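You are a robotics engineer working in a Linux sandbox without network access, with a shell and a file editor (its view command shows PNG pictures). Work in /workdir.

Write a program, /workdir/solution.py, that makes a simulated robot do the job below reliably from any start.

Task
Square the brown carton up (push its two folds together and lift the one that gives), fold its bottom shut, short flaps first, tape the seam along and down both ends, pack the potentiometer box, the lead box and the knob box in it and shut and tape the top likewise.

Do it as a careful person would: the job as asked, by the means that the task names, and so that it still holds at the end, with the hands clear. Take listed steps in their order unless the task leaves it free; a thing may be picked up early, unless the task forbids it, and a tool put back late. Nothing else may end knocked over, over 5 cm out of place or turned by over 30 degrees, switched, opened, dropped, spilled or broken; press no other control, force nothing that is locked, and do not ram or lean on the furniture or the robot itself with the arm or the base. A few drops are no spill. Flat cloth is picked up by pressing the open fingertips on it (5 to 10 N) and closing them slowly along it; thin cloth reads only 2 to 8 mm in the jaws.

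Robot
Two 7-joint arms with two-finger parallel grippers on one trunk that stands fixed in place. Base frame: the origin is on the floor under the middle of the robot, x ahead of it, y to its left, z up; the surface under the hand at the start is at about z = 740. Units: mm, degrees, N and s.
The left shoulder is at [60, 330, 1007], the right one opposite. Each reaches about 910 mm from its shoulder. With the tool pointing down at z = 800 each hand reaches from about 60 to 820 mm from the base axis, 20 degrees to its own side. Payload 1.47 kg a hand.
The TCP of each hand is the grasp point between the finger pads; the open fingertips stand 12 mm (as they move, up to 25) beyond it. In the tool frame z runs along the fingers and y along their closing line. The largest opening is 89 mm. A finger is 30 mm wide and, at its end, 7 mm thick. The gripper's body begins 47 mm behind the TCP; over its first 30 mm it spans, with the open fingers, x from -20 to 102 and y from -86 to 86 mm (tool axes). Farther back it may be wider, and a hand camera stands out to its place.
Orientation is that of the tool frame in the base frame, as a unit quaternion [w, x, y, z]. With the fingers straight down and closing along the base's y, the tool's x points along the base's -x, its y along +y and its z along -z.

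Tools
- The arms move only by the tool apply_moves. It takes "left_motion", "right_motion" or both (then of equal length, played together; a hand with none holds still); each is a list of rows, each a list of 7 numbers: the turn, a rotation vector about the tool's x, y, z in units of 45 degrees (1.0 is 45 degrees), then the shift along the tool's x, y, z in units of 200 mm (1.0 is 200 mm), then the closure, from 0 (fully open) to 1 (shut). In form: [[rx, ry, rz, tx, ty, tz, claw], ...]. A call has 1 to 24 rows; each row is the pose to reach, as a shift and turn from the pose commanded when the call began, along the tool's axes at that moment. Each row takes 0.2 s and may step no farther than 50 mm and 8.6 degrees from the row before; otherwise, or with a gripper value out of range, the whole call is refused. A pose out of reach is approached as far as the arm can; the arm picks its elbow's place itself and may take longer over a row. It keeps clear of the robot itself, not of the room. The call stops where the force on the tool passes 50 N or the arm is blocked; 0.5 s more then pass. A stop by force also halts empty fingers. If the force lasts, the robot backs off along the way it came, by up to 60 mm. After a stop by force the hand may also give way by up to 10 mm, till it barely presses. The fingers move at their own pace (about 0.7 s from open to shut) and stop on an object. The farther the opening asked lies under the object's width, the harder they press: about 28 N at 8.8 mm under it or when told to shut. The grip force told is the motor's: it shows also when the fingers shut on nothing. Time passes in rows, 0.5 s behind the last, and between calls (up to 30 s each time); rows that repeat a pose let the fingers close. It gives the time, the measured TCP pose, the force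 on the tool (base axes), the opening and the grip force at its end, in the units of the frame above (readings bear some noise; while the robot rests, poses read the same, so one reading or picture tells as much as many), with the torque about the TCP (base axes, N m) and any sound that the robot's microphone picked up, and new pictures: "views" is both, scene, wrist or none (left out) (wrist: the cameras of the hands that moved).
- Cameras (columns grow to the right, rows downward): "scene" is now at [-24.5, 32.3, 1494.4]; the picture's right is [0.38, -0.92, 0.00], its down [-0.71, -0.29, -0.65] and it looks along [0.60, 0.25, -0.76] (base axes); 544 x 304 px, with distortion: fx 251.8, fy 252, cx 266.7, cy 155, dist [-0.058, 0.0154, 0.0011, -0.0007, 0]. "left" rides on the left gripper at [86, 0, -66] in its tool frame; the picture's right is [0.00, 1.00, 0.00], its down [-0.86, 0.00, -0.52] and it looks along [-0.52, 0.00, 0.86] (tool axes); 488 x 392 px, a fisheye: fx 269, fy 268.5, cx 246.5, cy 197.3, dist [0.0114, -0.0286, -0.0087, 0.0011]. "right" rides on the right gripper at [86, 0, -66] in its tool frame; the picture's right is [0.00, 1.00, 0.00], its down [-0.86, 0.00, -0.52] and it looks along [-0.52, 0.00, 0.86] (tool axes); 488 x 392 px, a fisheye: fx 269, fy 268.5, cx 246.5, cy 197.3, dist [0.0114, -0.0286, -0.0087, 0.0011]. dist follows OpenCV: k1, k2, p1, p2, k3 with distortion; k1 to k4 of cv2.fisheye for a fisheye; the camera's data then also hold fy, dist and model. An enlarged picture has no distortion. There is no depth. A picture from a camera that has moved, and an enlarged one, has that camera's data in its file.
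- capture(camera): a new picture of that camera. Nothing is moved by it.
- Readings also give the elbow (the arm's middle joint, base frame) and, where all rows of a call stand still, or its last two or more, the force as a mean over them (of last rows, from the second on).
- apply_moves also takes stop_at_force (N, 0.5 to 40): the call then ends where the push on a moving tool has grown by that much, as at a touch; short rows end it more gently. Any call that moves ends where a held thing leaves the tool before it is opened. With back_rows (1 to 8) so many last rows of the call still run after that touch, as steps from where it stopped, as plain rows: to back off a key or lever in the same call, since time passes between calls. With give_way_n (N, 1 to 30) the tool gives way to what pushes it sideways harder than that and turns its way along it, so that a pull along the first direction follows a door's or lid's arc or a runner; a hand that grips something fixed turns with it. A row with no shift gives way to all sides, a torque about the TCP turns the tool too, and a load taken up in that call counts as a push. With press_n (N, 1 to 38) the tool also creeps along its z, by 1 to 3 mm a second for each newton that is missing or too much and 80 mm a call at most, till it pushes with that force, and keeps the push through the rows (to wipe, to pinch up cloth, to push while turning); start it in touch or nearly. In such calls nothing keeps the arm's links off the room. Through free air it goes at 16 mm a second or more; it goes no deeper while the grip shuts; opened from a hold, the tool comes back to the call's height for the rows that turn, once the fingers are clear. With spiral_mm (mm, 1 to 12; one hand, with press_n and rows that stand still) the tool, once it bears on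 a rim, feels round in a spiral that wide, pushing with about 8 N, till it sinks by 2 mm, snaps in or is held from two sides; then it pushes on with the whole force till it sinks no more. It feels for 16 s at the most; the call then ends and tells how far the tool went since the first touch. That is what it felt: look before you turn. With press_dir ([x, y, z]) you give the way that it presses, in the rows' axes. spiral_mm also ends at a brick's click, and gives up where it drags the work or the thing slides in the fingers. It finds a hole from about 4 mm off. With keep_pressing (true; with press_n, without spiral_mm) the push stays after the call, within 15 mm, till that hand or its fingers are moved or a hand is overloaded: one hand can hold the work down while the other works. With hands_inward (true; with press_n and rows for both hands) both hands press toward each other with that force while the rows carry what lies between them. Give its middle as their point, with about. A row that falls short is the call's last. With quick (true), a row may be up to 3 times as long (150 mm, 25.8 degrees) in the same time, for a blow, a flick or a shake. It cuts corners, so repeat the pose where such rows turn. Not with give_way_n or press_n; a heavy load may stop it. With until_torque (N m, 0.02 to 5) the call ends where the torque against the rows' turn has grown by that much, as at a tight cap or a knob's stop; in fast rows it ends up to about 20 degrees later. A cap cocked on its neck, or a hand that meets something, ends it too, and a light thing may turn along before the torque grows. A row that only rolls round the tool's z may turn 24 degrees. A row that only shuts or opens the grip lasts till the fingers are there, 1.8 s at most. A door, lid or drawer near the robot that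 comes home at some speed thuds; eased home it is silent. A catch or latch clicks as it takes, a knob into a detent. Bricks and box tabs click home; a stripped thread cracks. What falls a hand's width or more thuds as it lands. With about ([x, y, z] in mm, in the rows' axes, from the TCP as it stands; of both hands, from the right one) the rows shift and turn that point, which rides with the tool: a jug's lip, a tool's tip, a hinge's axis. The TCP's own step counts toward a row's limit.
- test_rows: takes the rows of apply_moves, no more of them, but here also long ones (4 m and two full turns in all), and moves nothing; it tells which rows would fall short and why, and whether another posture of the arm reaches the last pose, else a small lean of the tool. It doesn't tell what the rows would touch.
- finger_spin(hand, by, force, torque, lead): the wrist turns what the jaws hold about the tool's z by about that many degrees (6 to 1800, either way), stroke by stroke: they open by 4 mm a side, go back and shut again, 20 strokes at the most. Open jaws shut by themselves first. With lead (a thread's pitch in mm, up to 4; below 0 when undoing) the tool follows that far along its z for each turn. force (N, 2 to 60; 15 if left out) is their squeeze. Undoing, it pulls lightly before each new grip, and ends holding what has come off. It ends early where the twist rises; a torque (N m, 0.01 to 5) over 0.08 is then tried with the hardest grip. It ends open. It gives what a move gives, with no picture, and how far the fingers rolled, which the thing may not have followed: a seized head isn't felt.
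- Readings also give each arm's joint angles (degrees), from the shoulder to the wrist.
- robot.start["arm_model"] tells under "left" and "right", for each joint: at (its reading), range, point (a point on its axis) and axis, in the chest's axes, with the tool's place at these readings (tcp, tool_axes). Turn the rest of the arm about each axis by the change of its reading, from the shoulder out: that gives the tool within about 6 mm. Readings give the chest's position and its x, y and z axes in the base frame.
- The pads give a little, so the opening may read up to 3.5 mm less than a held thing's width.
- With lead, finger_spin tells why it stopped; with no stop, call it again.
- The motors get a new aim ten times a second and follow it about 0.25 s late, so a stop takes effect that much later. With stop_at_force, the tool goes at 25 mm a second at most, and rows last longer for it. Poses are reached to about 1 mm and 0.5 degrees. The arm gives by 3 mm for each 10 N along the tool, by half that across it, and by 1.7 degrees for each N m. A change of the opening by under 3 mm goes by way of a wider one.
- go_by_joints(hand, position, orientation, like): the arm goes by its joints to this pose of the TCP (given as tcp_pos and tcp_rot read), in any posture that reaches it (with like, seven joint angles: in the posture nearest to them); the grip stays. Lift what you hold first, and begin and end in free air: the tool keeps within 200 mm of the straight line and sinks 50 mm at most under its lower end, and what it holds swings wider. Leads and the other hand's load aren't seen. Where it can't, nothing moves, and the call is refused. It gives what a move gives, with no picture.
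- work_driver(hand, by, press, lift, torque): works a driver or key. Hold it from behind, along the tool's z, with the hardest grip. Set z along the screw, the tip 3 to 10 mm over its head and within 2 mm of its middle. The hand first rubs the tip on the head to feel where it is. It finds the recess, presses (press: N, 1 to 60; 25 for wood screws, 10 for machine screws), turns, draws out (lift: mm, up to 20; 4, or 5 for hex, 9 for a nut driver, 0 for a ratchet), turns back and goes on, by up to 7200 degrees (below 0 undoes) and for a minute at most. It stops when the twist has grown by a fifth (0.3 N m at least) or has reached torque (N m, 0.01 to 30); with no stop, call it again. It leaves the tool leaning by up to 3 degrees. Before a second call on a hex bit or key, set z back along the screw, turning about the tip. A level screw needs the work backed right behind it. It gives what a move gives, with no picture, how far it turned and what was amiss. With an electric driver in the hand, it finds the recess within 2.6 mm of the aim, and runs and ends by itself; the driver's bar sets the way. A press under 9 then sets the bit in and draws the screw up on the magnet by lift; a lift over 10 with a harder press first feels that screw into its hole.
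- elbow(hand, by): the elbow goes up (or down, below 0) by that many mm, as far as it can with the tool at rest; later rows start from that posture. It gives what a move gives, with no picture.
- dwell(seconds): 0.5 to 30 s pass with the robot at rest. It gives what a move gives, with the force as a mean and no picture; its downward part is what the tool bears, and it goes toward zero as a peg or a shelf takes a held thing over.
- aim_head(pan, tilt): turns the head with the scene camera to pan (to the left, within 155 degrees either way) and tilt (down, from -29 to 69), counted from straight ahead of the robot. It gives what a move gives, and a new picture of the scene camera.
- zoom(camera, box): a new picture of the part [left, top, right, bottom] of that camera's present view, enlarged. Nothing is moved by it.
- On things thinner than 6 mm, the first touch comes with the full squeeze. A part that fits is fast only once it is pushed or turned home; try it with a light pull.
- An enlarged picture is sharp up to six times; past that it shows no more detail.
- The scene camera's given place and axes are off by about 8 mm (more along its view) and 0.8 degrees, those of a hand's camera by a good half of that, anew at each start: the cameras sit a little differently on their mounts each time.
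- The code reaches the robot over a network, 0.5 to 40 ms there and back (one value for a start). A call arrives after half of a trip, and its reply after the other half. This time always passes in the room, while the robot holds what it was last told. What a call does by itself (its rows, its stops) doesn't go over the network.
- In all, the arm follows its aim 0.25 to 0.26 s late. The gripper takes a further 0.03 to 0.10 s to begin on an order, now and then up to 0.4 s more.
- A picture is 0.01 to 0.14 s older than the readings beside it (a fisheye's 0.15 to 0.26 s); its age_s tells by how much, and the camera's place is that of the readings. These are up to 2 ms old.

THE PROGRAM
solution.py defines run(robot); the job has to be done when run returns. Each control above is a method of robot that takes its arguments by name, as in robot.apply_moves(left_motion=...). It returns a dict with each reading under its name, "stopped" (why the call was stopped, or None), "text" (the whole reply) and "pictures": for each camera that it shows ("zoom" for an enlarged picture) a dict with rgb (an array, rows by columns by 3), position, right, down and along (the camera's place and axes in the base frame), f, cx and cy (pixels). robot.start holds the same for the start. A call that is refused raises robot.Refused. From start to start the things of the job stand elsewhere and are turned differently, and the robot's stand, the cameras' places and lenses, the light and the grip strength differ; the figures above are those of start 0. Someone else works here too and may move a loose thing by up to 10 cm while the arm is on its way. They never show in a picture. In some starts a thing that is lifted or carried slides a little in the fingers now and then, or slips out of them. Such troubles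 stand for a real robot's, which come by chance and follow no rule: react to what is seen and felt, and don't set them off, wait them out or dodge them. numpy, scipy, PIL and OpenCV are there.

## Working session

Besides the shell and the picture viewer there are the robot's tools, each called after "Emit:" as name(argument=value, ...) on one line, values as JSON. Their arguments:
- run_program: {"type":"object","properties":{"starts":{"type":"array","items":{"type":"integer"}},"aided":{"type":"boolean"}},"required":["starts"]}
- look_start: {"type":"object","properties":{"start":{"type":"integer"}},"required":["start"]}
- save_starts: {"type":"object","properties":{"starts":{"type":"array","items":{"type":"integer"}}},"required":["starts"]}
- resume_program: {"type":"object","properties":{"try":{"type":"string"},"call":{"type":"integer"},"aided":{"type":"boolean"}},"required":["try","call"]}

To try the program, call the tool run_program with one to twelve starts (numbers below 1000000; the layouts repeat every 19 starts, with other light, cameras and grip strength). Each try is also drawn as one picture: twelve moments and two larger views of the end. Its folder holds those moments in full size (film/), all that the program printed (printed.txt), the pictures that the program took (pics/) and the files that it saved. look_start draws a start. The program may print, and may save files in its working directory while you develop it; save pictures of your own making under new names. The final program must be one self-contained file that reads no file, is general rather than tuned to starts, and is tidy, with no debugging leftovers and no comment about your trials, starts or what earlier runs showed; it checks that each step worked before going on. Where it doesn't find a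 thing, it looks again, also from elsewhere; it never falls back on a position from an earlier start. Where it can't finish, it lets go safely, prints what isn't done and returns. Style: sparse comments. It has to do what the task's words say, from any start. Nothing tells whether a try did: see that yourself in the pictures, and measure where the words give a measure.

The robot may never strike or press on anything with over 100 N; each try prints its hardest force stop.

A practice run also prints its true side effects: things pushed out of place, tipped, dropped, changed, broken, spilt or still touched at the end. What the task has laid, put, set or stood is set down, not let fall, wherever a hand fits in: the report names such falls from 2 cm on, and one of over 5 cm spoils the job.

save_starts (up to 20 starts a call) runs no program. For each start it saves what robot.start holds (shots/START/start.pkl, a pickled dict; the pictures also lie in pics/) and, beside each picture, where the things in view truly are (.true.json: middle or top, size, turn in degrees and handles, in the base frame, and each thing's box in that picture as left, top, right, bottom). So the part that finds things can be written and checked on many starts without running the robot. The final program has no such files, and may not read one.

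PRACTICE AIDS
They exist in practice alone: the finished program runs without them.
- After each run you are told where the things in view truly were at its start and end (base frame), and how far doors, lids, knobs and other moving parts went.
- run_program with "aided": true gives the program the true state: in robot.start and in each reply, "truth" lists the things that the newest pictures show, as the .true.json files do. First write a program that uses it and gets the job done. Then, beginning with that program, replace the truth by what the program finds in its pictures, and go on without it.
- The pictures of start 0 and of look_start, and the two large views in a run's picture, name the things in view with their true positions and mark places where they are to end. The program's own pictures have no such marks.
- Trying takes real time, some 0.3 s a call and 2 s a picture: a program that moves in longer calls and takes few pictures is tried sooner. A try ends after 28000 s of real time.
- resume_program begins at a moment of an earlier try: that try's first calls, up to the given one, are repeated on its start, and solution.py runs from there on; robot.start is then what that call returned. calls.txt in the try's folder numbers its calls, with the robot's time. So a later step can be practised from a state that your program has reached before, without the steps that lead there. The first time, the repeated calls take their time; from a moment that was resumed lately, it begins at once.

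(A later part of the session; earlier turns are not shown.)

View /tmp/top.png

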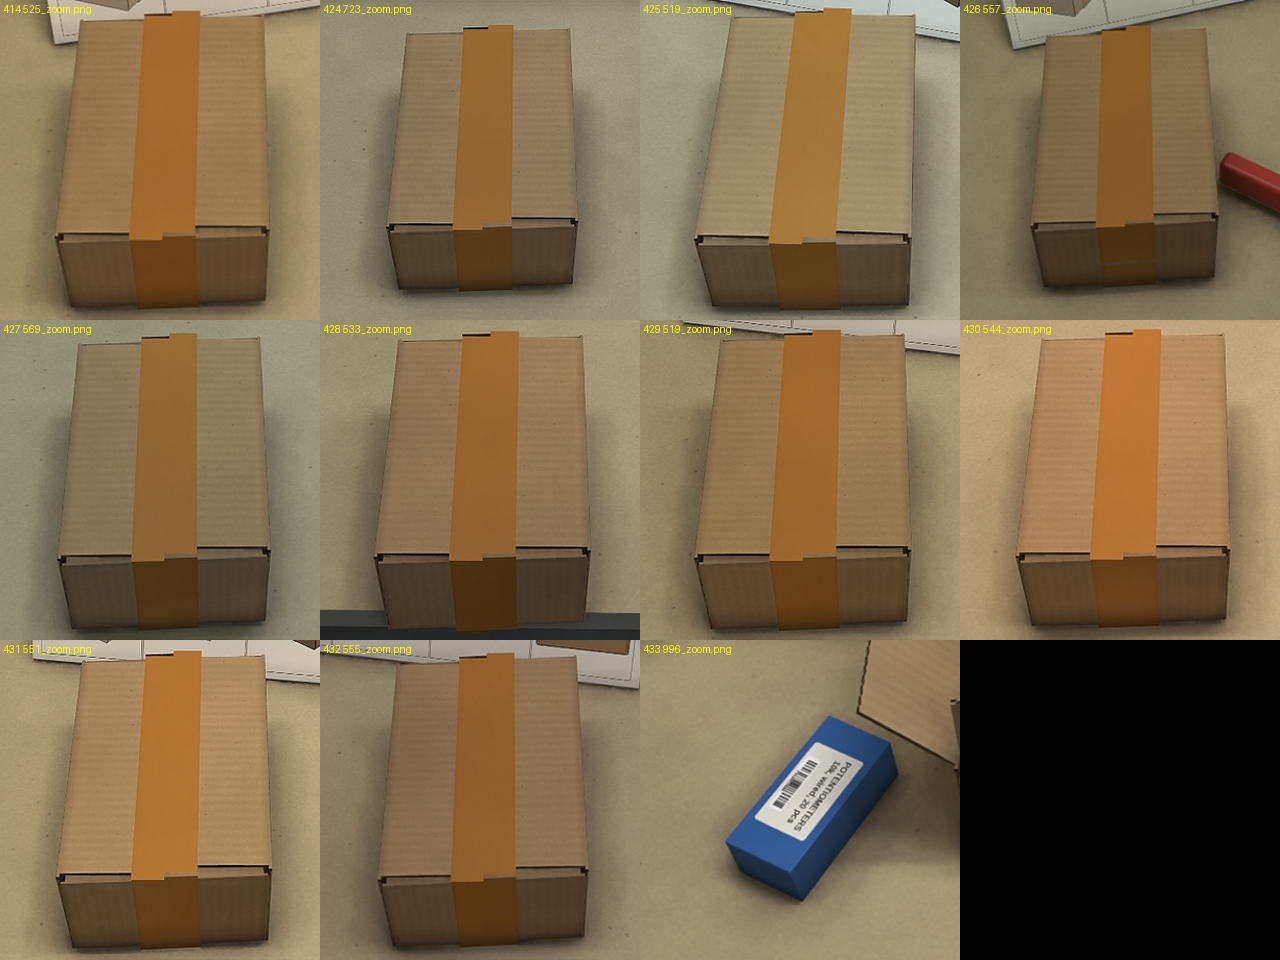

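Emit:
run_program(starts=[434,435,436,437,438,439,440,441,442,443,444,445])

```text
start 434: the program ran to its end; ended at 887 s after 486 calls; force stops 0; side effects: none; picture: runs/092_start434/film.png
truly, at the start (base frame, mm): brown carton middle [554.0, -17.0, 742.0], turned -75.0 degrees; potentiometer box middle [438.0, 361.0, 760.0], turned 174.0 degrees; brown carton inside top [511.0, -29.0, 818.0], turned -75.0 degrees; lead box middle [489.0, 243.0, 760.0], turned -81.0 degrees; knob box middle [660.0, 322.0, 760.0], turned -27.0 degrees; brown carton left bottom flap middle [463.0, -5.0, 748.0], turned to 0.0 degrees (shut 90.0, open 0.0); brown carton front bottom flap middle [469.0, -40.0, 742.0], turned to 0.0 degrees (shut 90.0, open 0.0); brown carton back bottom flap middle [507.0, -185.0, 751.0], turned to 0.0 degrees (shut 90.0, open 0.0); brown carton left wall middle [545.0, 17.0, 748.0], turned to 2.0 degrees (shut 90.0, open 0.0); brown carton back wall middle [593.0, -162.0, 751.0], turned to 178.0 degrees (shut 90.0, open 0.0); brown carton left top flap middle [628.0, 38.0, 748.0], turned to 0.0 degrees (shut 90.0, open 0.0); brown carton front top flap middle [640.0, 5.0, 742.0], turned to 0.0 degrees (shut 90.0, open 0.0); brown carton back top flap middle [679.0, -140.0, 751.0], turned to 0.0 degrees (shut 90.0, open 0.0)
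truly, at the end (base frame, mm): brown carton middle [519.0, -35.0, 792.0], turned -179.0 degrees; brown carton back top flap middle [511.0, 80.0, 843.0], turned to 89.9 degrees (shut 90.0, open 0.0); brown carton right top flap middle [441.0, 42.0, 839.0], turned to 89.7 degrees (shut 90.0, open 0.0)
truly, parts that move: brown carton left bottom flap turns from 90 (shut) to 0 (open) degrees: 0 at the start, 0 to 161.2 on the way, 89.7 at the end; brown carton front bottom flap turns from 90 (shut) to 0 (open) degrees: 0 at the start, 0 to 90.4 on the way, 90 at the end; brown carton back bottom flap turns from 90 (shut) to 0 (open) degrees: 0 at the start, 0 to 90.2 on the way, 90 at the end; brown carton left wall turns from 90 (shut) to 0 (open) degrees: 2 at the start, 2 to 135 on the way, 87.4 at the end; brown carton back wall turns from 90 (shut) to 0 (open) degrees: 178 at the start, 45 to 178 on the way, 92.6 at the end; brown carton left top flap turns from 90 (shut) to 0 (open) degrees: 0 at the start, -0.1 to 105.9 on the way, 89.7 at the end; brown carton front top flap turns from 90 (shut) to 0 (open) degrees: 0 at the start, -70.8 to 90.1 on the way, 90 at the end; brown carton back top flap turns from 90 (shut) to 0 (open) degrees: 0 at the start, -70.9 to 90 on the way, 89.9 at the end
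The carton is packed and taped.

start 435: the program ran to its end; ended at 863 s after 460 calls; force stops 0; side effects: none; picture: runs/092_start435/film.png
truly, at the start (base frame, mm): brown carton middle [468.0, 87.0, 742.0], turned -90.0 degrees; potentiometer box middle [353.0, 400.0, 760.0], turned 176.0 degrees; brown carton inside top [423.0, 87.0, 818.0], turned -90.0 degrees; lead box middle [492.0, 354.0, 760.0], turned 101.0 degrees; knob box middle [649.0, 271.0, 760.0], turned 50.0 degrees; brown carton back wall middle [468.0, -62.0, 751.0], turned to 178.0 degrees (shut 90.0, open 0.0); brown carton back bottom flap middle [379.0, -62.0, 751.0], turned to 0.0 degrees (shut 90.0, open 0.0); brown carton back top flap middle [557.0, -63.0, 751.0], turned to 0.0 degrees (shut 90.0, open 0.0); brown carton left wall middle [468.0, 123.0, 748.0], turned to 2.0 degrees (shut 90.0, open 0.0); brown carton front bottom flap middle [379.0, 87.0, 742.0], turned to 0.0 degrees (shut 90.0, open 0.0); brown carton front top flap middle [557.0, 87.0, 742.0], turned to 0.0 degrees (shut 90.0, open 0.0); brown carton left bottom flap middle [383.0, 123.0, 748.0], turned to 0.0 degrees (shut 90.0, open 0.0); brown carton left top flap middle [553.0, 123.0, 748.0], turned to 0.0 degrees (shut 90.0, open 0.0); red tape gun middle [497.0, -324.0, 769.0], turned 10.0 degrees; carton leaflet middle [847.0, 12.0, 873.0], turned -90.0 degrees
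truly, at the end (base frame, mm): brown carton middle [517.0, -33.0, 792.0], turned -179.0 degrees; brown carton back top flap middle [510.0, 82.0, 843.0], turned to 89.9 degrees (shut 90.0, open 0.0); brown carton right top flap middle [440.0, 44.0, 839.0], turned to 89.7 degrees (shut 90.0, open 0.0)
truly, parts that move: brown carton back wall turns from 90 (shut) to 0 (open) degrees: 178 at the start, 45 to 178 on the way, 92.6 at the end; brown carton back bottom flap turns from 90 (shut) to 0 (open) degrees: 0 at the start, 0 to 90.6 on the way, 90 at the end; brown carton back top flap turns from 90 (shut) to 0 (open) degrees: 0 at the start, -72.1 to 90 on the way, 89.9 at the end; brown carton left wall turns from 90 (shut) to 0 (open) degrees: 2 at the start, 2 to 135 on the way, 87.4 at the end; brown carton front bottom flap turns from 90 (shut) to 0 (open) degrees: 0 at the start, 0 to 90.4 on the way, 90 at the end; brown carton front top flap turns from 90 (shut) to 0 (open) degrees: 0 at the start, -71.6 to 90.1 on the way, 90 at the end; brown carton left bottom flap turns from 90 (shut) to 0 (open) degrees: 0 at the start, 0 to 161.4 on the way, 89.7 at the end; brown carton left top flap turns from 90 (shut) to 0 (open) degrees: 0 at the start, 0 to 104.9 on the way, 89.7 at the end
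The carton is packed and taped.

start 436: the program ran to its end; ended at 928 s after 504 calls; force stops 0; side effects: none; picture: runs/092_start436/film.png
truly, at the start (base frame, mm): brown carton middle [576.0, 62.0, 742.0], turned -87.0 degrees; potentiometer box middle [616.0, 397.0, 760.0], turned 94.0 degrees; brown carton inside top [531.0, 60.0, 818.0], turned -87.0 degrees; lead box middle [715.0, 262.0, 760.0], turned 34.0 degrees; knob box middle [782.0, 390.0, 760.0], turned -137.0 degrees; brown carton back bottom flap middle [494.0, -92.0, 751.0], turned to 0.0 degrees (shut 90.0, open 0.0); brown carton front bottom flap middle [487.0, 57.0, 742.0], turned to 0.0 degrees (shut 90.0, open 0.0); brown carton back wall middle [583.0, -88.0, 751.0], turned to 178.0 degrees (shut 90.0, open 0.0); brown carton left bottom flap middle [489.0, 93.0, 748.0], turned to 0.0 degrees (shut 90.0, open 0.0); brown carton left wall middle [574.0, 97.0, 748.0], turned to 2.0 degrees (shut 90.0, open 0.0); brown carton back top flap middle [672.0, -83.0, 751.0], turned to 0.0 degrees (shut 90.0, open 0.0); brown carton front top flap middle [664.0, 66.0, 742.0], turned to 0.0 degrees (shut 90.0, open 0.0); brown carton left top flap middle [659.0, 101.0, 748.0], turned to 0.0 degrees (shut 90.0, open 0.0)
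truly, at the end (base frame, mm): brown carton middle [528.0, -36.0, 792.0], turned -180.0 degrees; brown carton back top flap middle [520.0, 79.0, 843.0], turned to 90.0 degrees (shut 90.0, open 0.0); brown carton right top flap middle [450.0, 42.0, 839.0], turned to 89.7 degrees (shut 90.0, open 0.0)
truly, parts that move: brown carton back bottom flap turns from 90 (shut) to 0 (open) degrees: 0 at the start, 0 to 90.4 on the way, 90 at the end; brown carton front bottom flap turns from 90 (shut) to 0 (open) degrees: 0 at the start, 0 to 90.4 on the way, 90 at the end; brown carton back wall turns from 90 (shut) to 0 (open) degrees: 178 at the start, 45 to 178 on the way, 92.6 at the end; brown carton left bottom flap turns from 90 (shut) to 0 (open) degrees: 0 at the start, 0 to 162.6 on the way, 89.7 at the end; brown carton left wall turns from 90 (shut) to 0 (open) degrees: 2 at the start, 2 to 135 on the way, 87.4 at the end; brown carton back top flap turns from 90 (shut) to 0 (open) degrees: 0 at the start, -71.7 to 90 on the way, 90 at the end; brown carton front top flap turns from 90 (shut) to 0 (open) degrees: 0 at the start, -71.1 to 90.1 on the way, 90.1 at the end; brown carton left top flap turns from 90 (shut) to 0 (open) degrees: 0 at the start, -0.2 to 103 on the way, 89.7 at the end
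Trouble: a move was stopped: stopped in row 9 (right hand): the held thing left the tool; the commanded pose is now the measured one
The carton is packed and taped.

start 437: the program ran to its end; ended at 881 s after 481 calls; force stops 0; side effects: none; picture: runs/092_start437/film.png
truly, at the start (base frame, mm): brown carton middle [515.0, 99.0, 742.0], turned -76.0 degrees; potentiometer box middle [518.0, 340.0, 760.0], turned -14.0 degrees; brown carton inside top [472.0, 89.0, 818.0], turned -76.0 degrees; lead box middle [495.0, 498.0, 760.0], turned 79.0 degrees; knob box middle [719.0, 398.0, 760.0], turned -140.0 degrees; brown carton back bottom flap middle [464.0, -67.0, 751.0], turned to 0.0 degrees (shut 90.0, open 0.0); brown carton back wall middle [551.0, -47.0, 751.0], turned to 178.0 degrees (shut 90.0, open 0.0); brown carton front bottom flap middle [429.0, 78.0, 742.0], turned to 0.0 degrees (shut 90.0, open 0.0); brown carton left bottom flap middle [425.0, 113.0, 748.0], turned to 0.0 degrees (shut 90.0, open 0.0); brown carton left wall middle [507.0, 133.0, 748.0], turned to 2.0 degrees (shut 90.0, open 0.0); brown carton back top flap middle [637.0, -26.0, 751.0], turned to 0.0 degrees (shut 90.0, open 0.0); brown carton front top flap middle [602.0, 120.0, 742.0], turned to 0.0 degrees (shut 90.0, open 0.0); brown carton left top flap middle [590.0, 153.0, 748.0], turned to 0.0 degrees (shut 90.0, open 0.0); red tape gun middle [521.0, -255.0, 769.0], turned 25.0 degrees; carton leaflet middle [835.0, -7.0, 873.0], turned -97.0 degrees
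truly, at the end (base frame, mm): brown carton middle [519.0, -32.0, 792.0], turned -179.0 degrees; brown carton back top flap middle [510.0, 83.0, 843.0], turned to 89.9 degrees (shut 90.0, open 0.0); brown carton right top flap middle [440.0, 44.0, 839.0], turned to 89.7 degrees (shut 90.0, open 0.0)
truly, parts that move: brown carton back bottom flap turns from 90 (shut) to 0 (open) degrees: 0 at the start, 0 to 90.6 on the way, 90 at the end; brown carton back wall turns from 90 (shut) to 0 (open) degrees: 178 at the start, 45 to 178 on the way, 92.6 at the end; brown carton front bottom flap turns from 90 (shut) to 0 (open) degrees: 0 at the start, 0 to 90.4 on the way, 90 at the end; brown carton left bottom flap turns from 90 (shut) to 0 (open) degrees: 0 at the start, 0 to 161.8 on the way, 89.7 at the end; brown carton left wall turns from 90 (shut) to 0 (open) degrees: 2 at the start, 2 to 135 on the way, 87.4 at the end; brown carton back top flap turns from 90 (shut) to 0 (open) degrees: 0 at the start, -74.5 to 90 on the way, 89.9 at the end; brown carton front top flap turns from 90 (shut) to 0 (open) degrees: 0 at the start, -72.4 to 90.1 on the way, 90 at the end; brown carton left top flap turns from 90 (shut) to 0 (open) degrees: 0 at the start, 0 to 102.6 on the way, 89.7 at the end
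The carton is packed and taped.

start 438: the program ran to its end; ended at 883 s after 492 calls; force stops 0; side effects: none; picture: runs/092_start438/film.png
truly, at the start (base frame, mm): brown carton middle [533.0, 57.0, 742.0], turned -101.0 degrees; potentiometer box middle [474.0, 269.0, 760.0], turned -62.0 degrees; brown carton inside top [489.0, 66.0, 818.0], turned -101.0 degrees; lead box middle [701.0, 204.0, 760.0], turned -17.0 degrees; knob box middle [679.0, 357.0, 760.0], turned -95.0 degrees; brown carton back bottom flap middle [418.0, -73.0, 751.0], turned to 0.0 degrees (shut 90.0, open 0.0); brown carton back wall middle [505.0, -90.0, 751.0], turned to 178.0 degrees (shut 90.0, open 0.0); brown carton front bottom flap middle [446.0, 74.0, 742.0], turned to 0.0 degrees (shut 90.0, open 0.0); brown carton back top flap middle [593.0, -106.0, 751.0], turned to 0.0 degrees (shut 90.0, open 0.0); brown carton left bottom flap middle [456.0, 108.0, 748.0], turned to 0.0 degrees (shut 90.0, open 0.0); brown carton left wall middle [539.0, 92.0, 748.0], turned to 2.0 degrees (shut 90.0, open 0.0); brown carton front top flap middle [620.0, 41.0, 742.0], turned to 0.0 degrees (shut 90.0, open 0.0); brown carton left top flap middle [623.0, 76.0, 748.0], turned to 0.0 degrees (shut 90.0, open 0.0); red tape gun middle [547.0, -374.0, 769.0], turned 10.0 degrees
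truly, at the end (base frame, mm): brown carton middle [519.0, -32.0, 792.0], turned -179.0 degrees; brown carton back top flap middle [511.0, 83.0, 843.0], turned to 90.0 degrees (shut 90.0, open 0.0); brown carton right top flap middle [441.0, 45.0, 839.0], turned to 89.7 degrees (shut 90.0, open 0.0)
truly, parts that move: brown carton back bottom flap turns from 90 (shut) to 0 (open) degrees: 0 at the start, 0 to 90.3 on the way, 90 at the end; brown carton back wall turns from 90 (shut) to 0 (open) degrees: 178 at the start, 45 to 178 on the way, 92.6 at the end; brown carton front bottom flap turns from 90 (shut) to 0 (open) degrees: 0 at the start, 0 to 90.4 on the way, 90 at the end; brown carton back top flap turns from 90 (shut) to 0 (open) degrees: 0 at the start, -72 to 90 on the way, 90 at the end; brown carton left bottom flap turns from 90 (shut) to 0 (open) degrees: 0 at the start, 0 to 163.2 on the way, 89.7 at the end; brown carton left wall turns from 90 (shut) to 0 (open) degrees: 2 at the start, 2 to 135 on the way, 87.4 at the end; brown carton front top flap turns from 90 (shut) to 0 (open) degrees: 0 at the start, -70.1 to 90.1 on the way, 90 at the end; brown carton left top flap turns from 90 (shut) to 0 (open) degrees: 0 at the start, -0.2 to 106.4 on the way, 89.7 at the end
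The carton is packed and taped.

start 439: the program ran to its end; ended at 871 s after 467 calls; force stops 0; side effects: none; picture: runs/092_start439/film.png
truly, at the start (base frame, mm): brown carton middle [488.0, 153.0, 742.0], turned -86.0 degrees; potentiometer box middle [382.0, 337.0, 760.0], turned 104.0 degrees; brown carton inside top [444.0, 150.0, 818.0], turned -86.0 degrees; lead box middle [595.0, 304.0, 760.0], turned -1.0 degrees; knob box middle [603.0, 405.0, 760.0], turned 16.0 degrees; brown carton back wall middle [498.0, 4.0, 751.0], turned to 178.0 degrees (shut 90.0, open 0.0); brown carton back top flap middle [587.0, 10.0, 751.0], turned to 0.0 degrees (shut 90.0, open 0.0); brown carton back bottom flap middle [409.0, -2.0, 751.0], turned to 0.0 degrees (shut 90.0, open 0.0); brown carton front top flap middle [577.0, 159.0, 742.0], turned to 0.0 degrees (shut 90.0, open 0.0); brown carton left wall middle [486.0, 188.0, 748.0], turned to 2.0 degrees (shut 90.0, open 0.0); brown carton front bottom flap middle [400.0, 147.0, 742.0], turned to 0.0 degrees (shut 90.0, open 0.0); brown carton left top flap middle [571.0, 194.0, 748.0], turned to 0.0 degrees (shut 90.0, open 0.0); brown carton left bottom flap middle [401.0, 183.0, 748.0], turned to 0.0 degrees (shut 90.0, open 0.0); red tape gun middle [497.0, -274.0, 769.0], turned 10.0 degrees; carton leaflet middle [847.0, 63.0, 873.0], turned -90.0 degrees
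truly, at the end (base frame, mm): brown carton middle [519.0, -33.0, 792.0], turned -180.0 degrees; brown carton back top flap middle [513.0, 82.0, 843.0], turned to 89.8 degrees (shut 90.0, open 0.0); brown carton right top flap middle [442.0, 45.0, 839.0], turned to 89.7 degrees (shut 90.0, open 0.0)
truly, parts that move: brown carton back wall turns from 90 (shut) to 0 (open) degrees: 178 at the start, 45 to 178 on the way, 92.6 at the end; brown carton back top flap turns from 90 (shut) to 0 (open) degrees: 0 at the start, -72.2 to 89.8 on the way, 89.8 at the end; brown carton back bottom flap turns from 90 (shut) to 0 (open) degrees: 0 at the start, 0 to 90.6 on the way, 90 at the end; brown carton front top flap turns from 90 (shut) to 0 (open) degrees: 0 at the start, -71.8 to 90 on the way, 90 at the end; brown carton left wall turns from 90 (shut) to 0 (open) degrees: 2 at the start, 2 to 135 on the way, 87.4 at the end; brown carton front bottom flap turns from 90 (shut) to 0 (open) degrees: 0 at the start, 0 to 90.4 on the way, 90 at the end; brown carton left top flap turns from 90 (shut) to 0 (open) degrees: 0 at the start, -0.4 to 104.4 on the way, 89.7 at the end; brown carton left bottom flap turns from 90 (shut) to 0 (open) degrees: 0 at the start, 0 to 161.3 on the way, 89.7 at the end
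The carton is packed and taped.

start 440: the program ran to its end; ended at 863 s after 463 calls; force stops 0; side effects: none; picture: runs/092_start440/film.png
truly, at the start (base frame, mm): brown carton middle [418.0, 37.0, 742.0], turned -90.0 degrees; potentiometer box middle [280.0, 212.0, 760.0], turned 80.0 degrees; brown carton inside top [373.0, 37.0, 818.0], turned -90.0 degrees; lead box middle [473.0, 255.0, 760.0], turned 47.0 degrees; knob box middle [639.0, 287.0, 760.0], turned -114.0 degrees; brown carton back wall middle [418.0, -112.0, 751.0], turned to 178.0 degrees (shut 90.0, open 0.0); brown carton back top flap middle [507.0, -113.0, 751.0], turned to 0.0 degrees (shut 90.0, open 0.0); brown carton front top flap middle [507.0, 37.0, 742.0], turned to 0.0 degrees (shut 90.0, open 0.0); brown carton left wall middle [418.0, 73.0, 748.0], turned to 2.0 degrees (shut 90.0, open 0.0); brown carton left top flap middle [503.0, 73.0, 748.0], turned to 0.0 degrees (shut 90.0, open 0.0); brown carton back bottom flap middle [329.0, -112.0, 751.0], turned to 0.0 degrees (shut 90.0, open 0.0); brown carton front bottom flap middle [329.0, 37.0, 742.0], turned to 0.0 degrees (shut 90.0, open 0.0); brown carton left bottom flap middle [333.0, 73.0, 748.0], turned to 0.0 degrees (shut 90.0, open 0.0); carton leaflet middle [797.0, -38.0, 873.0], turned -90.0 degrees; red tape gun middle [447.0, -374.0, 769.0], turned 10.0 degrees
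truly, at the end (base frame, mm): brown carton middle [520.0, -35.0, 792.0], turned -179.0 degrees; brown carton back top flap middle [512.0, 80.0, 843.0], turned to 90.0 degrees (shut 90.0, open 0.0); brown carton right top flap middle [442.0, 42.0, 839.0], turned to 89.9 degrees (shut 90.0, open 0.0)
truly, parts that move: brown carton back wall turns from 90 (shut) to 0 (open) degrees: 178 at the start, 45 to 178 on the way, 92.6 at the end; brown carton back top flap turns from 90 (shut) to 0 (open) degrees: 0 at the start, -71.2 to 90.1 on the way, 90 at the end; brown carton front top flap turns from 90 (shut) to 0 (open) degrees: 0 at the start, -69.9 to 90.3 on the way, 90.2 at the end; brown carton left wall turns from 90 (shut) to 0 (open) degrees: 2 at the start, 2 to 135 on the way, 87.4 at the end; brown carton left top flap turns from 90 (shut) to 0 (open) degrees: 0 at the start, 0 to 104.1 on the way, 89.9 at the end; brown carton back bottom flap turns from 90 (shut) to 0 (open) degrees: 0 at the start, 0 to 90.6 on the way, 90 at the end; brown carton front bottom flap turns from 90 (shut) to 0 (open) degrees: 0 at the start, 0 to 90.4 on the way, 90 at the end; brown carton left bottom flap turns from 90 (shut) to 0 (open) degrees: 0 at the start, 0 to 163.1 on the way, 89.7 at the end
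The carton is packed and taped.

start 441: the program ran to its end; ended at 916 s after 483 calls; force stops 0; side effects: none; picture: runs/092_start441/film.png
truly, at the start (base frame, mm): brown carton middle [427.0, 153.0, 742.0], turned -94.0 degrees; potentiometer box middle [356.0, 445.0, 760.0], turned -150.0 degrees; brown carton inside top [382.0, 156.0, 818.0], turned -94.0 degrees; lead box middle [499.0, 401.0, 760.0], turned 47.0 degrees; knob box middle [619.0, 473.0, 760.0], turned -107.0 degrees; brown carton back wall middle [415.0, 3.0, 751.0], turned to 178.0 degrees (shut 90.0, open 0.0); brown carton back top flap middle [504.0, -3.0, 751.0], turned to 0.0 degrees (shut 90.0, open 0.0); brown carton back bottom flap middle [327.0, 10.0, 751.0], turned to 0.0 degrees (shut 90.0, open 0.0); brown carton front top flap middle [515.0, 146.0, 742.0], turned to 0.0 degrees (shut 90.0, open 0.0); brown carton left top flap middle [514.0, 181.0, 748.0], turned to 0.0 degrees (shut 90.0, open 0.0); brown carton left wall middle [430.0, 188.0, 748.0], turned to 2.0 degrees (shut 90.0, open 0.0); brown carton front bottom flap middle [338.0, 160.0, 742.0], turned to 0.0 degrees (shut 90.0, open 0.0); brown carton left bottom flap middle [345.0, 194.0, 748.0], turned to 0.0 degrees (shut 90.0, open 0.0); red tape gun middle [509.0, -178.0, 769.0], turned -2.0 degrees; carton leaflet middle [817.0, -50.0, 873.0], turned -98.0 degrees
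truly, at the end (base frame, mm): brown carton middle [521.0, -33.0, 792.0], turned -179.0 degrees; brown carton back top flap middle [513.0, 82.0, 843.0], turned to 90.0 degrees (shut 90.0, open 0.0); brown carton right top flap middle [443.0, 44.0, 839.0], turned to 89.7 degrees (shut 90.0, open 0.0)
truly, parts that move: brown carton back wall turns from 90 (shut) to 0 (open) degrees: 178 at the start, 45 to 178 on the way, 92.6 at the end; brown carton back top flap turns from 90 (shut) to 0 (open) degrees: 0 at the start, -69.3 to 90 on the way, 90 at the end; brown carton back bottom flap turns from 90 (shut) to 0 (open) degrees: 0 at the start, 0 to 90.6 on the way, 90 at the end; brown carton front top flap turns from 90 (shut) to 0 (open) degrees: 0 at the start, -72.6 to 90 on the way, 90 at the end; brown carton left top flap turns from 90 (shut) to 0 (open) degrees: 0 at the start, -0.2 to 106.2 on the way, 89.7 at the end; brown carton left wall turns from 90 (shut) to 0 (open) degrees: 2 at the start, 2 to 135 on the way, 87.4 at the end; brown carton front bottom flap turns from 90 (shut) to 0 (open) degrees: 0 at the start, 0 to 90.4 on the way, 90 at the end; brown carton left bottom flap turns from 90 (shut) to 0 (open) degrees: 0 at the start, 0 to 162.9 on the way, 89.7 at the end
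Trouble: a move was stopped: stopped in row 8 (right hand): the force on the tool changed by as much as was asked; the commanded pose now lies on the row's line, as far along as the tool got
The carton is packed and taped.

start 442: the program ran to its end; ended at 862 s after 475 calls; force stops 0; side effects: none; picture: runs/092_start442/film.png
truly, at the start (base frame, mm): brown carton middle [556.0, 39.0, 742.0], turned -108.0 degrees; potentiometer box middle [399.0, 385.0, 760.0], turned -99.0 degrees; brown carton inside top [513.0, 53.0, 818.0], turned -108.0 degrees; lead box middle [393.0, 209.0, 760.0], turned 16.0 degrees; knob box middle [561.0, 241.0, 760.0], turned -44.0 degrees; brown carton back bottom flap middle [424.0, -75.0, 751.0], turned to 0.0 degrees (shut 90.0, open 0.0); brown carton back wall middle [508.0, -103.0, 751.0], turned to 178.0 degrees (shut 90.0, open 0.0); brown carton front bottom flap middle [471.0, 67.0, 742.0], turned to 0.0 degrees (shut 90.0, open 0.0); brown carton left bottom flap middle [486.0, 99.0, 748.0], turned to 0.0 degrees (shut 90.0, open 0.0); brown carton left wall middle [567.0, 72.0, 748.0], turned to 2.0 degrees (shut 90.0, open 0.0); brown carton back top flap middle [593.0, -131.0, 751.0], turned to 0.0 degrees (shut 90.0, open 0.0); brown carton front top flap middle [640.0, 11.0, 742.0], turned to 0.0 degrees (shut 90.0, open 0.0); brown carton left top flap middle [647.0, 45.0, 748.0], turned to 0.0 degrees (shut 90.0, open 0.0)
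truly, at the end (base frame, mm): brown carton middle [516.0, -37.0, 792.0], turned 180.0 degrees; brown carton back top flap middle [510.0, 78.0, 843.0], turned to 89.3 degrees (shut 90.0, open 0.0); brown carton right top flap middle [439.0, 41.0, 839.0], turned to 89.7 degrees (shut 90.0, open 0.0)
truly, parts that move: brown carton back bottom flap turns from 90 (shut) to 0 (open) degrees: 0 at the start, 0 to 90.1 on the way, 90 at the end; brown carton back wall turns from 90 (shut) to 0 (open) degrees: 178 at the start, 45 to 178 on the way, 92.5 at the end; brown carton front bottom flap turns from 90 (shut) to 0 (open) degrees: 0 at the start, 0 to 90.3 on the way, 90 at the end; brown carton left bottom flap turns from 90 (shut) to 0 (open) degrees: 0 at the start, 0 to 159.1 on the way, 89.7 at the end; brown carton left wall turns from 90 (shut) to 0 (open) degrees: 2 at the start, 2 to 135 on the way, 87.5 at the end; brown carton back top flap turns from 90 (shut) to 0 (open) degrees: 0 at the start, -69.2 to 89.3 on the way, 89.3 at the end; brown carton front top flap turns from 90 (shut) to 0 (open) degrees: 0 at the start, -68.9 to 89.3 on the way, 89.3 at the end; brown carton left top flap turns from 90 (shut) to 0 (open) degrees: 0 at the start, 0 to 104.8 on the way, 89.7 at the end
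The carton is packed and taped.

start 443: the program ran to its end; ended at 1216 s after 647 calls; force stops 0; side effects: none; picture: runs/092_start443/film.png
truly, at the start (base frame, mm): brown carton middle [475.0, 9.0, 742.0], turned -77.0 degrees; potentiometer box middle [450.0, 393.0, 760.0], turned 82.0 degrees; brown carton inside top [432.0, -1.0, 818.0], turned -77.0 degrees; lead box middle [447.0, 210.0, 760.0], turned 81.0 degrees; knob box middle [641.0, 286.0, 760.0], turned 20.0 degrees; brown carton left wall middle [467.0, 43.0, 748.0], turned to 2.0 degrees (shut 90.0, open 0.0); brown carton front bottom flap middle [389.0, -11.0, 742.0], turned to 0.0 degrees (shut 90.0, open 0.0); brown carton left bottom flap middle [384.0, 24.0, 748.0], turned to 0.0 degrees (shut 90.0, open 0.0); brown carton back wall middle [510.0, -136.0, 751.0], turned to 178.0 degrees (shut 90.0, open 0.0); brown carton back bottom flap middle [424.0, -157.0, 751.0], turned to 0.0 degrees (shut 90.0, open 0.0); brown carton left top flap middle [550.0, 63.0, 748.0], turned to 0.0 degrees (shut 90.0, open 0.0); brown carton front top flap middle [562.0, 30.0, 742.0], turned to 0.0 degrees (shut 90.0, open 0.0); brown carton back top flap middle [596.0, -116.0, 751.0], turned to 0.0 degrees (shut 90.0, open 0.0); red tape gun middle [465.0, -403.0, 769.0], turned 16.0 degrees; carton leaflet middle [877.0, 47.0, 873.0], turned -90.0 degrees
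truly, at the end (base frame, mm): brown carton middle [514.0, -46.0, 792.0], turned -178.0 degrees; brown carton back top flap middle [504.0, 70.0, 843.0], turned to 89.9 degrees (shut 90.0, open 0.0); brown carton right top flap middle [435.0, 30.0, 839.0], turned to 89.7 degrees (shut 90.0, open 0.0)
truly, parts that move: brown carton left wall turns from 90 (shut) to 0 (open) degrees: 2 at the start, 2 to 135 on the way, 87.4 at the end; brown carton front bottom flap turns from 90 (shut) to 0 (open) degrees: 0 at the start, 0 to 90.4 on the way, 90 at the end; brown carton left bottom flap turns from 90 (shut) to 0 (open) degrees: 0 at the start, 0 to 160.8 on the way, 89.7 at the end; brown carton back wall turns from 90 (shut) to 0 (open) degrees: 178 at the start, 45 to 178 on the way, 92.6 at the end; brown carton back bottom flap turns from 90 (shut) to 0 (open) degrees: 0 at the start, 0 to 90.6 on the way, 90 at the end; brown carton left top flap turns from 90 (shut) to 0 (open) degrees: 0 at the start, 0 to 106.1 on the way, 89.7 at the end; brown carton front top flap turns from 90 (shut) to 0 (open) degrees: 0 at the start, -69.6 to 90.1 on the way, 90 at the end; brown carton back top flap turns from 90 (shut) to 0 (open) degrees: 0 at the start, -71.7 to 90 on the way, 89.9 at the end
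Trouble: a move was stopped: stopped in row 21 (right hand): the held thing left the tool; the commanded pose is now the measured one
Trouble: a move was stopped: stopped in row 15 (right hand): the held thing left the tool; the commanded pose is now the measured one
Trouble: a move was stopped: stopped in row 9 (right hand): the held thing left the tool; the commanded pose is now the measured one
Trouble: a move was stopped: stopped in row 12 (left hand): the held thing left the tool; the commanded pose is now the measured one
The carton is packed and taped.

start 444: the program ran to its end; ended at 866 s after 473 calls; force stops 0; side effects: none; picture: runs/092_start444/film.png
truly, at the start (base frame, mm): brown carton middle [387.0, 84.0, 742.0], turned -53.0 degrees; potentiometer box middle [322.0, 373.0, 760.0], turned 36.0 degrees; brown carton inside top [352.0, 57.0, 818.0], turned -53.0 degrees; lead box middle [499.0, 290.0, 760.0], turned 115.0 degrees; knob box middle [621.0, 297.0, 760.0], turned -51.0 degrees; brown carton back wall middle [478.0, -35.0, 751.0], turned to 178.0 degrees (shut 90.0, open 0.0); brown carton back top flap middle [549.0, 19.0, 751.0], turned to 0.0 degrees (shut 90.0, open 0.0); brown carton back bottom flap middle [408.0, -89.0, 751.0], turned to 0.0 degrees (shut 90.0, open 0.0); carton leaflet middle [762.0, -34.0, 873.0], turned -106.0 degrees; brown carton front top flap middle [458.0, 138.0, 742.0], turned to 0.0 degrees (shut 90.0, open 0.0); brown carton left wall middle [366.0, 112.0, 748.0], turned to 2.0 degrees (shut 90.0, open 0.0); brown carton left top flap middle [434.0, 164.0, 748.0], turned to 0.0 degrees (shut 90.0, open 0.0); brown carton front bottom flap middle [317.0, 30.0, 742.0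], turned to 0.0 degrees (shut 90.0, open 0.0); brown carton left bottom flap middle [299.0, 61.0, 748.0], turned to 0.0 degrees (shut 90.0, open 0.0)
truly, at the end (base frame, mm): brown carton middle [496.0, -35.0, 792.0], turned -179.0 degrees; brown carton back top flap middle [488.0, 80.0, 843.0], turned to 89.8 degrees (shut 90.0, open 0.0); brown carton right top flap middle [418.0, 41.0, 839.0], turned to 89.7 degrees (shut 90.0, open 0.0)
truly, parts that move: brown carton back wall turns from 90 (shut) to 0 (open) degrees: 178 at the start, 45 to 178 on the way, 92.6 at the end; brown carton back top flap turns from 90 (shut) to 0 (open) degrees: 0 at the start, -72.1 to 89.8 on the way, 89.8 at the end; brown carton back bottom flap turns from 90 (shut) to 0 (open) degrees: 0 at the start, 0 to 90.6 on the way, 90 at the end; brown carton front top flap turns from 90 (shut) to 0 (open) degrees: 0 at the start, -71.1 to 89.9 on the way, 89.9 at the end; brown carton left wall turns from 90 (shut) to 0 (open) degrees: 2 at the start, 2 to 135 on the way, 87.4 at the end; brown carton left top flap turns from 90 (shut) to 0 (open) degrees: 0 at the start, -0.5 to 104.8 on the way, 89.7 at the end; brown carton front bottom flap turns from 90 (shut) to 0 (open) degrees: 0 at the start, 0 to 90.4 on the way, 90 at the end; brown carton left bottom flap turns from 90 (shut) to 0 (open) degrees: 0 at the start, 0 to 160.3 on the way, 89.7 at the end
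The carton is packed and taped.

start 445: the program ran to its end; ended at 911 s after 511 calls; force stops 0; side effects: none; picture: runs/092_start445/film.png
truly, at the start (base frame, mm): brown carton middle [392.0, 52.0, 742.0], turned -72.0 degrees; potentiometer box middle [388.0, 383.0, 760.0], turned 42.0 degrees; brown carton inside top [349.0, 38.0, 818.0], turned -72.0 degrees; lead box middle [534.0, 306.0, 760.0], turned -93.0 degrees; knob box middle [662.0, 289.0, 760.0], turned -143.0 degrees; brown carton back top flap middle [522.0, -63.0, 751.0], turned to 0.0 degrees (shut 90.0, open 0.0); brown carton back wall middle [437.0, -91.0, 751.0], turned to 178.0 degrees (shut 90.0, open 0.0); brown carton front top flap middle [476.0, 79.0, 742.0], turned to 0.0 degrees (shut 90.0, open 0.0); brown carton left top flap middle [462.0, 111.0, 748.0], turned to 0.0 degrees (shut 90.0, open 0.0); brown carton left wall middle [381.0, 85.0, 748.0], turned to 2.0 degrees (shut 90.0, open 0.0); brown carton back bottom flap middle [353.0, -118.0, 751.0], turned to 0.0 degrees (shut 90.0, open 0.0); brown carton front bottom flap middle [307.0, 25.0, 742.0], turned to 0.0 degrees (shut 90.0, open 0.0); brown carton left bottom flap middle [300.0, 59.0, 748.0], turned to 0.0 degrees (shut 90.0, open 0.0); carton leaflet middle [816.0, -5.0, 873.0], turned -81.0 degrees; red tape gun middle [505.0, -340.0, 769.0], turned -9.0 degrees
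truly, at the end (base frame, mm): brown carton middle [518.0, -33.0, 792.0], turned -179.0 degrees; brown carton back top flap middle [510.0, 82.0, 843.0], turned to 89.9 degrees (shut 90.0, open 0.0); brown carton right top flap middle [440.0, 45.0, 839.0], turned to 89.7 degrees (shut 90.0, open 0.0)
truly, parts that move: brown carton back top flap turns from 90 (shut) to 0 (open) degrees: 0 at the start, -72.5 to 90 on the way, 89.9 at the end; brown carton back wall turns from 90 (shut) to 0 (open) degrees: 178 at the start, 45 to 178 on the way, 92.6 at the end; brown carton front top flap turns from 90 (shut) to 0 (open) degrees: 0 at the start, -69.2 to 90 on the way, 90 at the end; brown carton left top flap turns from 90 (shut) to 0 (open) degrees: 0 at the start, 0 to 106 on the way, 89.7 at the end; brown carton left wall turns from 90 (shut) to 0 (open) degrees: 2 at the start, 2 to 135 on the way, 87.4 at the end; brown carton back bottom flap turns from 90 (shut) to 0 (open) degrees: 0 at the start, 0 to 90.6 on the way, 90 at the end; brown carton front bottom flap turns from 90 (shut) to 0 (open) degrees: 0 at the start, 0 to 90.4 on the way, 90 at the end; brown carton left bottom flap turns from 90 (shut) to 0 (open) degrees: 0 at the start, 0 to 160.1 on the way, 89.7 at the end
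The carton is packed and taped.
```

```bash
cd /workdir; ls; cat /tmp/chk.py; cat /tmp/chk2.py; cmp solution.py solution_092.py && echo same; wc solution.py
```

```text
__pycache__
dev
dev_bak1
dev_bak10
dev_bak11
dev_bak2
dev_bak3
dev_bak4
dev_bak5
dev_bak6
dev_bak7
dev_bak8
dev_bak9
pics
runs
shots
solution.py
solution_070.py
solution_075.py
solution_078.py
solution_088.py
solution_092.py
start0
import sys,glob,os,json
sys.path.insert(0,'/workdir/dev')
import numpy as np
from PIL import Image, ImageDraw
run=sys.argv[1]; kind=sys.argv[2]
ds=sorted(glob.glob(f'/workdir/runs/{run}_start*'))
ims=[]
for d in ds:
    z=sorted(glob.glob(d+'/pics/*_zoom.png')); l=sorted(glob.glob(d+'/pics/*_left.png'))
    if kind=='top': f=z[-2]
    if kind=='far': f=l[-1]
    im=Image.open(f).convert('RGB')
    if kind=='top':
        w,h=im.size; im=im.crop((w//2-h//2,0,w//2+h//2,h)).resize((320,320))
    else: im=im.resize((366,294))
    ImageDraw.Draw(im).text((3,3),d[-3:]+' '+os.path.basename(f),fill=(255,255,0)); ims.append(im)
W,H=ims[0].size
o=Image.new('RGB',(W*4,H*((len(ims)+3)//4)))
for k,i in enumerate(ims): o.paste(i,((k%4)*W,(k//4)*H))
o.save(f'/tmp/{kind}.png')
import sys,glob,os,json
import numpy as np
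from PIL import Image, ImageDraw
run=sys.argv[1]
ims=[]
for d in sorted(glob.glob(f'/workdir/runs/{run}_start*')):
    best=None
    for f in sorted(glob.glob(d+'/pics/*_zoom.json')):
        j=json.load(open(f)); p=j.get('position') or j.get('pos')
        if p is None: print(j.keys()); sys.exit()
        if p[0]>200 and p[1]>100 and p[2]>1150:
            im=np.asarray(Image.open(f[:-4]+'png').convert('RGB')).astype(float)+4
            a,b=np.log(im[...,0]/im[...,1]),np.log(im[...,1]/im[...,2])
            h,w=a.shape
            best=f[:-4]+'png' if ((b-2*a>0.5)&(b>0.7))[h//5:-h//5,w//5:-w//5].mean()>0.003 else best
    im=Image.open(best).convert('RGB').resize((320,257))
    ImageDraw.Draw(im).text((3,3),d[-3:]+' '+os.path.basename(best),fill=(255,255,0)); ims.append(im)
W,H=ims[0].size
o=Image.new('RGB',(W*4,H*((len(ims)+3)//4)))
for k,i in enumerate(ims): o.paste(i,((k%4)*W,(k//4)*H))
o.save('/tmp/in.png')
same
 1719 11041 86236 solution.py
```

```bash
cd /workdir
sed -i "s#z=sorted(glob.glob(d+'/pics/\*_zoom.png')); l=sorted(glob.glob(d+'/pics/\*_left.png'))#K=lambda f:int(os.path.basename(f).split('_')[0]); z=sorted(glob.glob(d+'/pics/*_zoom.png'),key=K); l=sorted(glob.glob(d+'/pics/*_left.png'),key=K)#" /tmp/chk.py
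python3 /tmp/chk.py 092 top; python3 /tmp/chk.py 092 far; python3 /tmp/chk2.py 092; ls -la /tmp/top.png /tmp/far.png /tmp/in.png; ls runs | tail -14
```

```text
-rw-r--r-- 1 agent agent 1491514 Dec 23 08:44 /tmp/far.png
-rw-r--r-- 1 agent agent 1090274 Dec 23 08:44 /tmp/in.png
-rw-r--r-- 1 agent agent 1310087 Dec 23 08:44 /tmp/top.png
091_start2
091_start8
092_start434
092_start435
092_start436
092_start437
092_start438
092_start439
092_start440
092_start441
092_start442
092_start443
092_start444
092_start445
```

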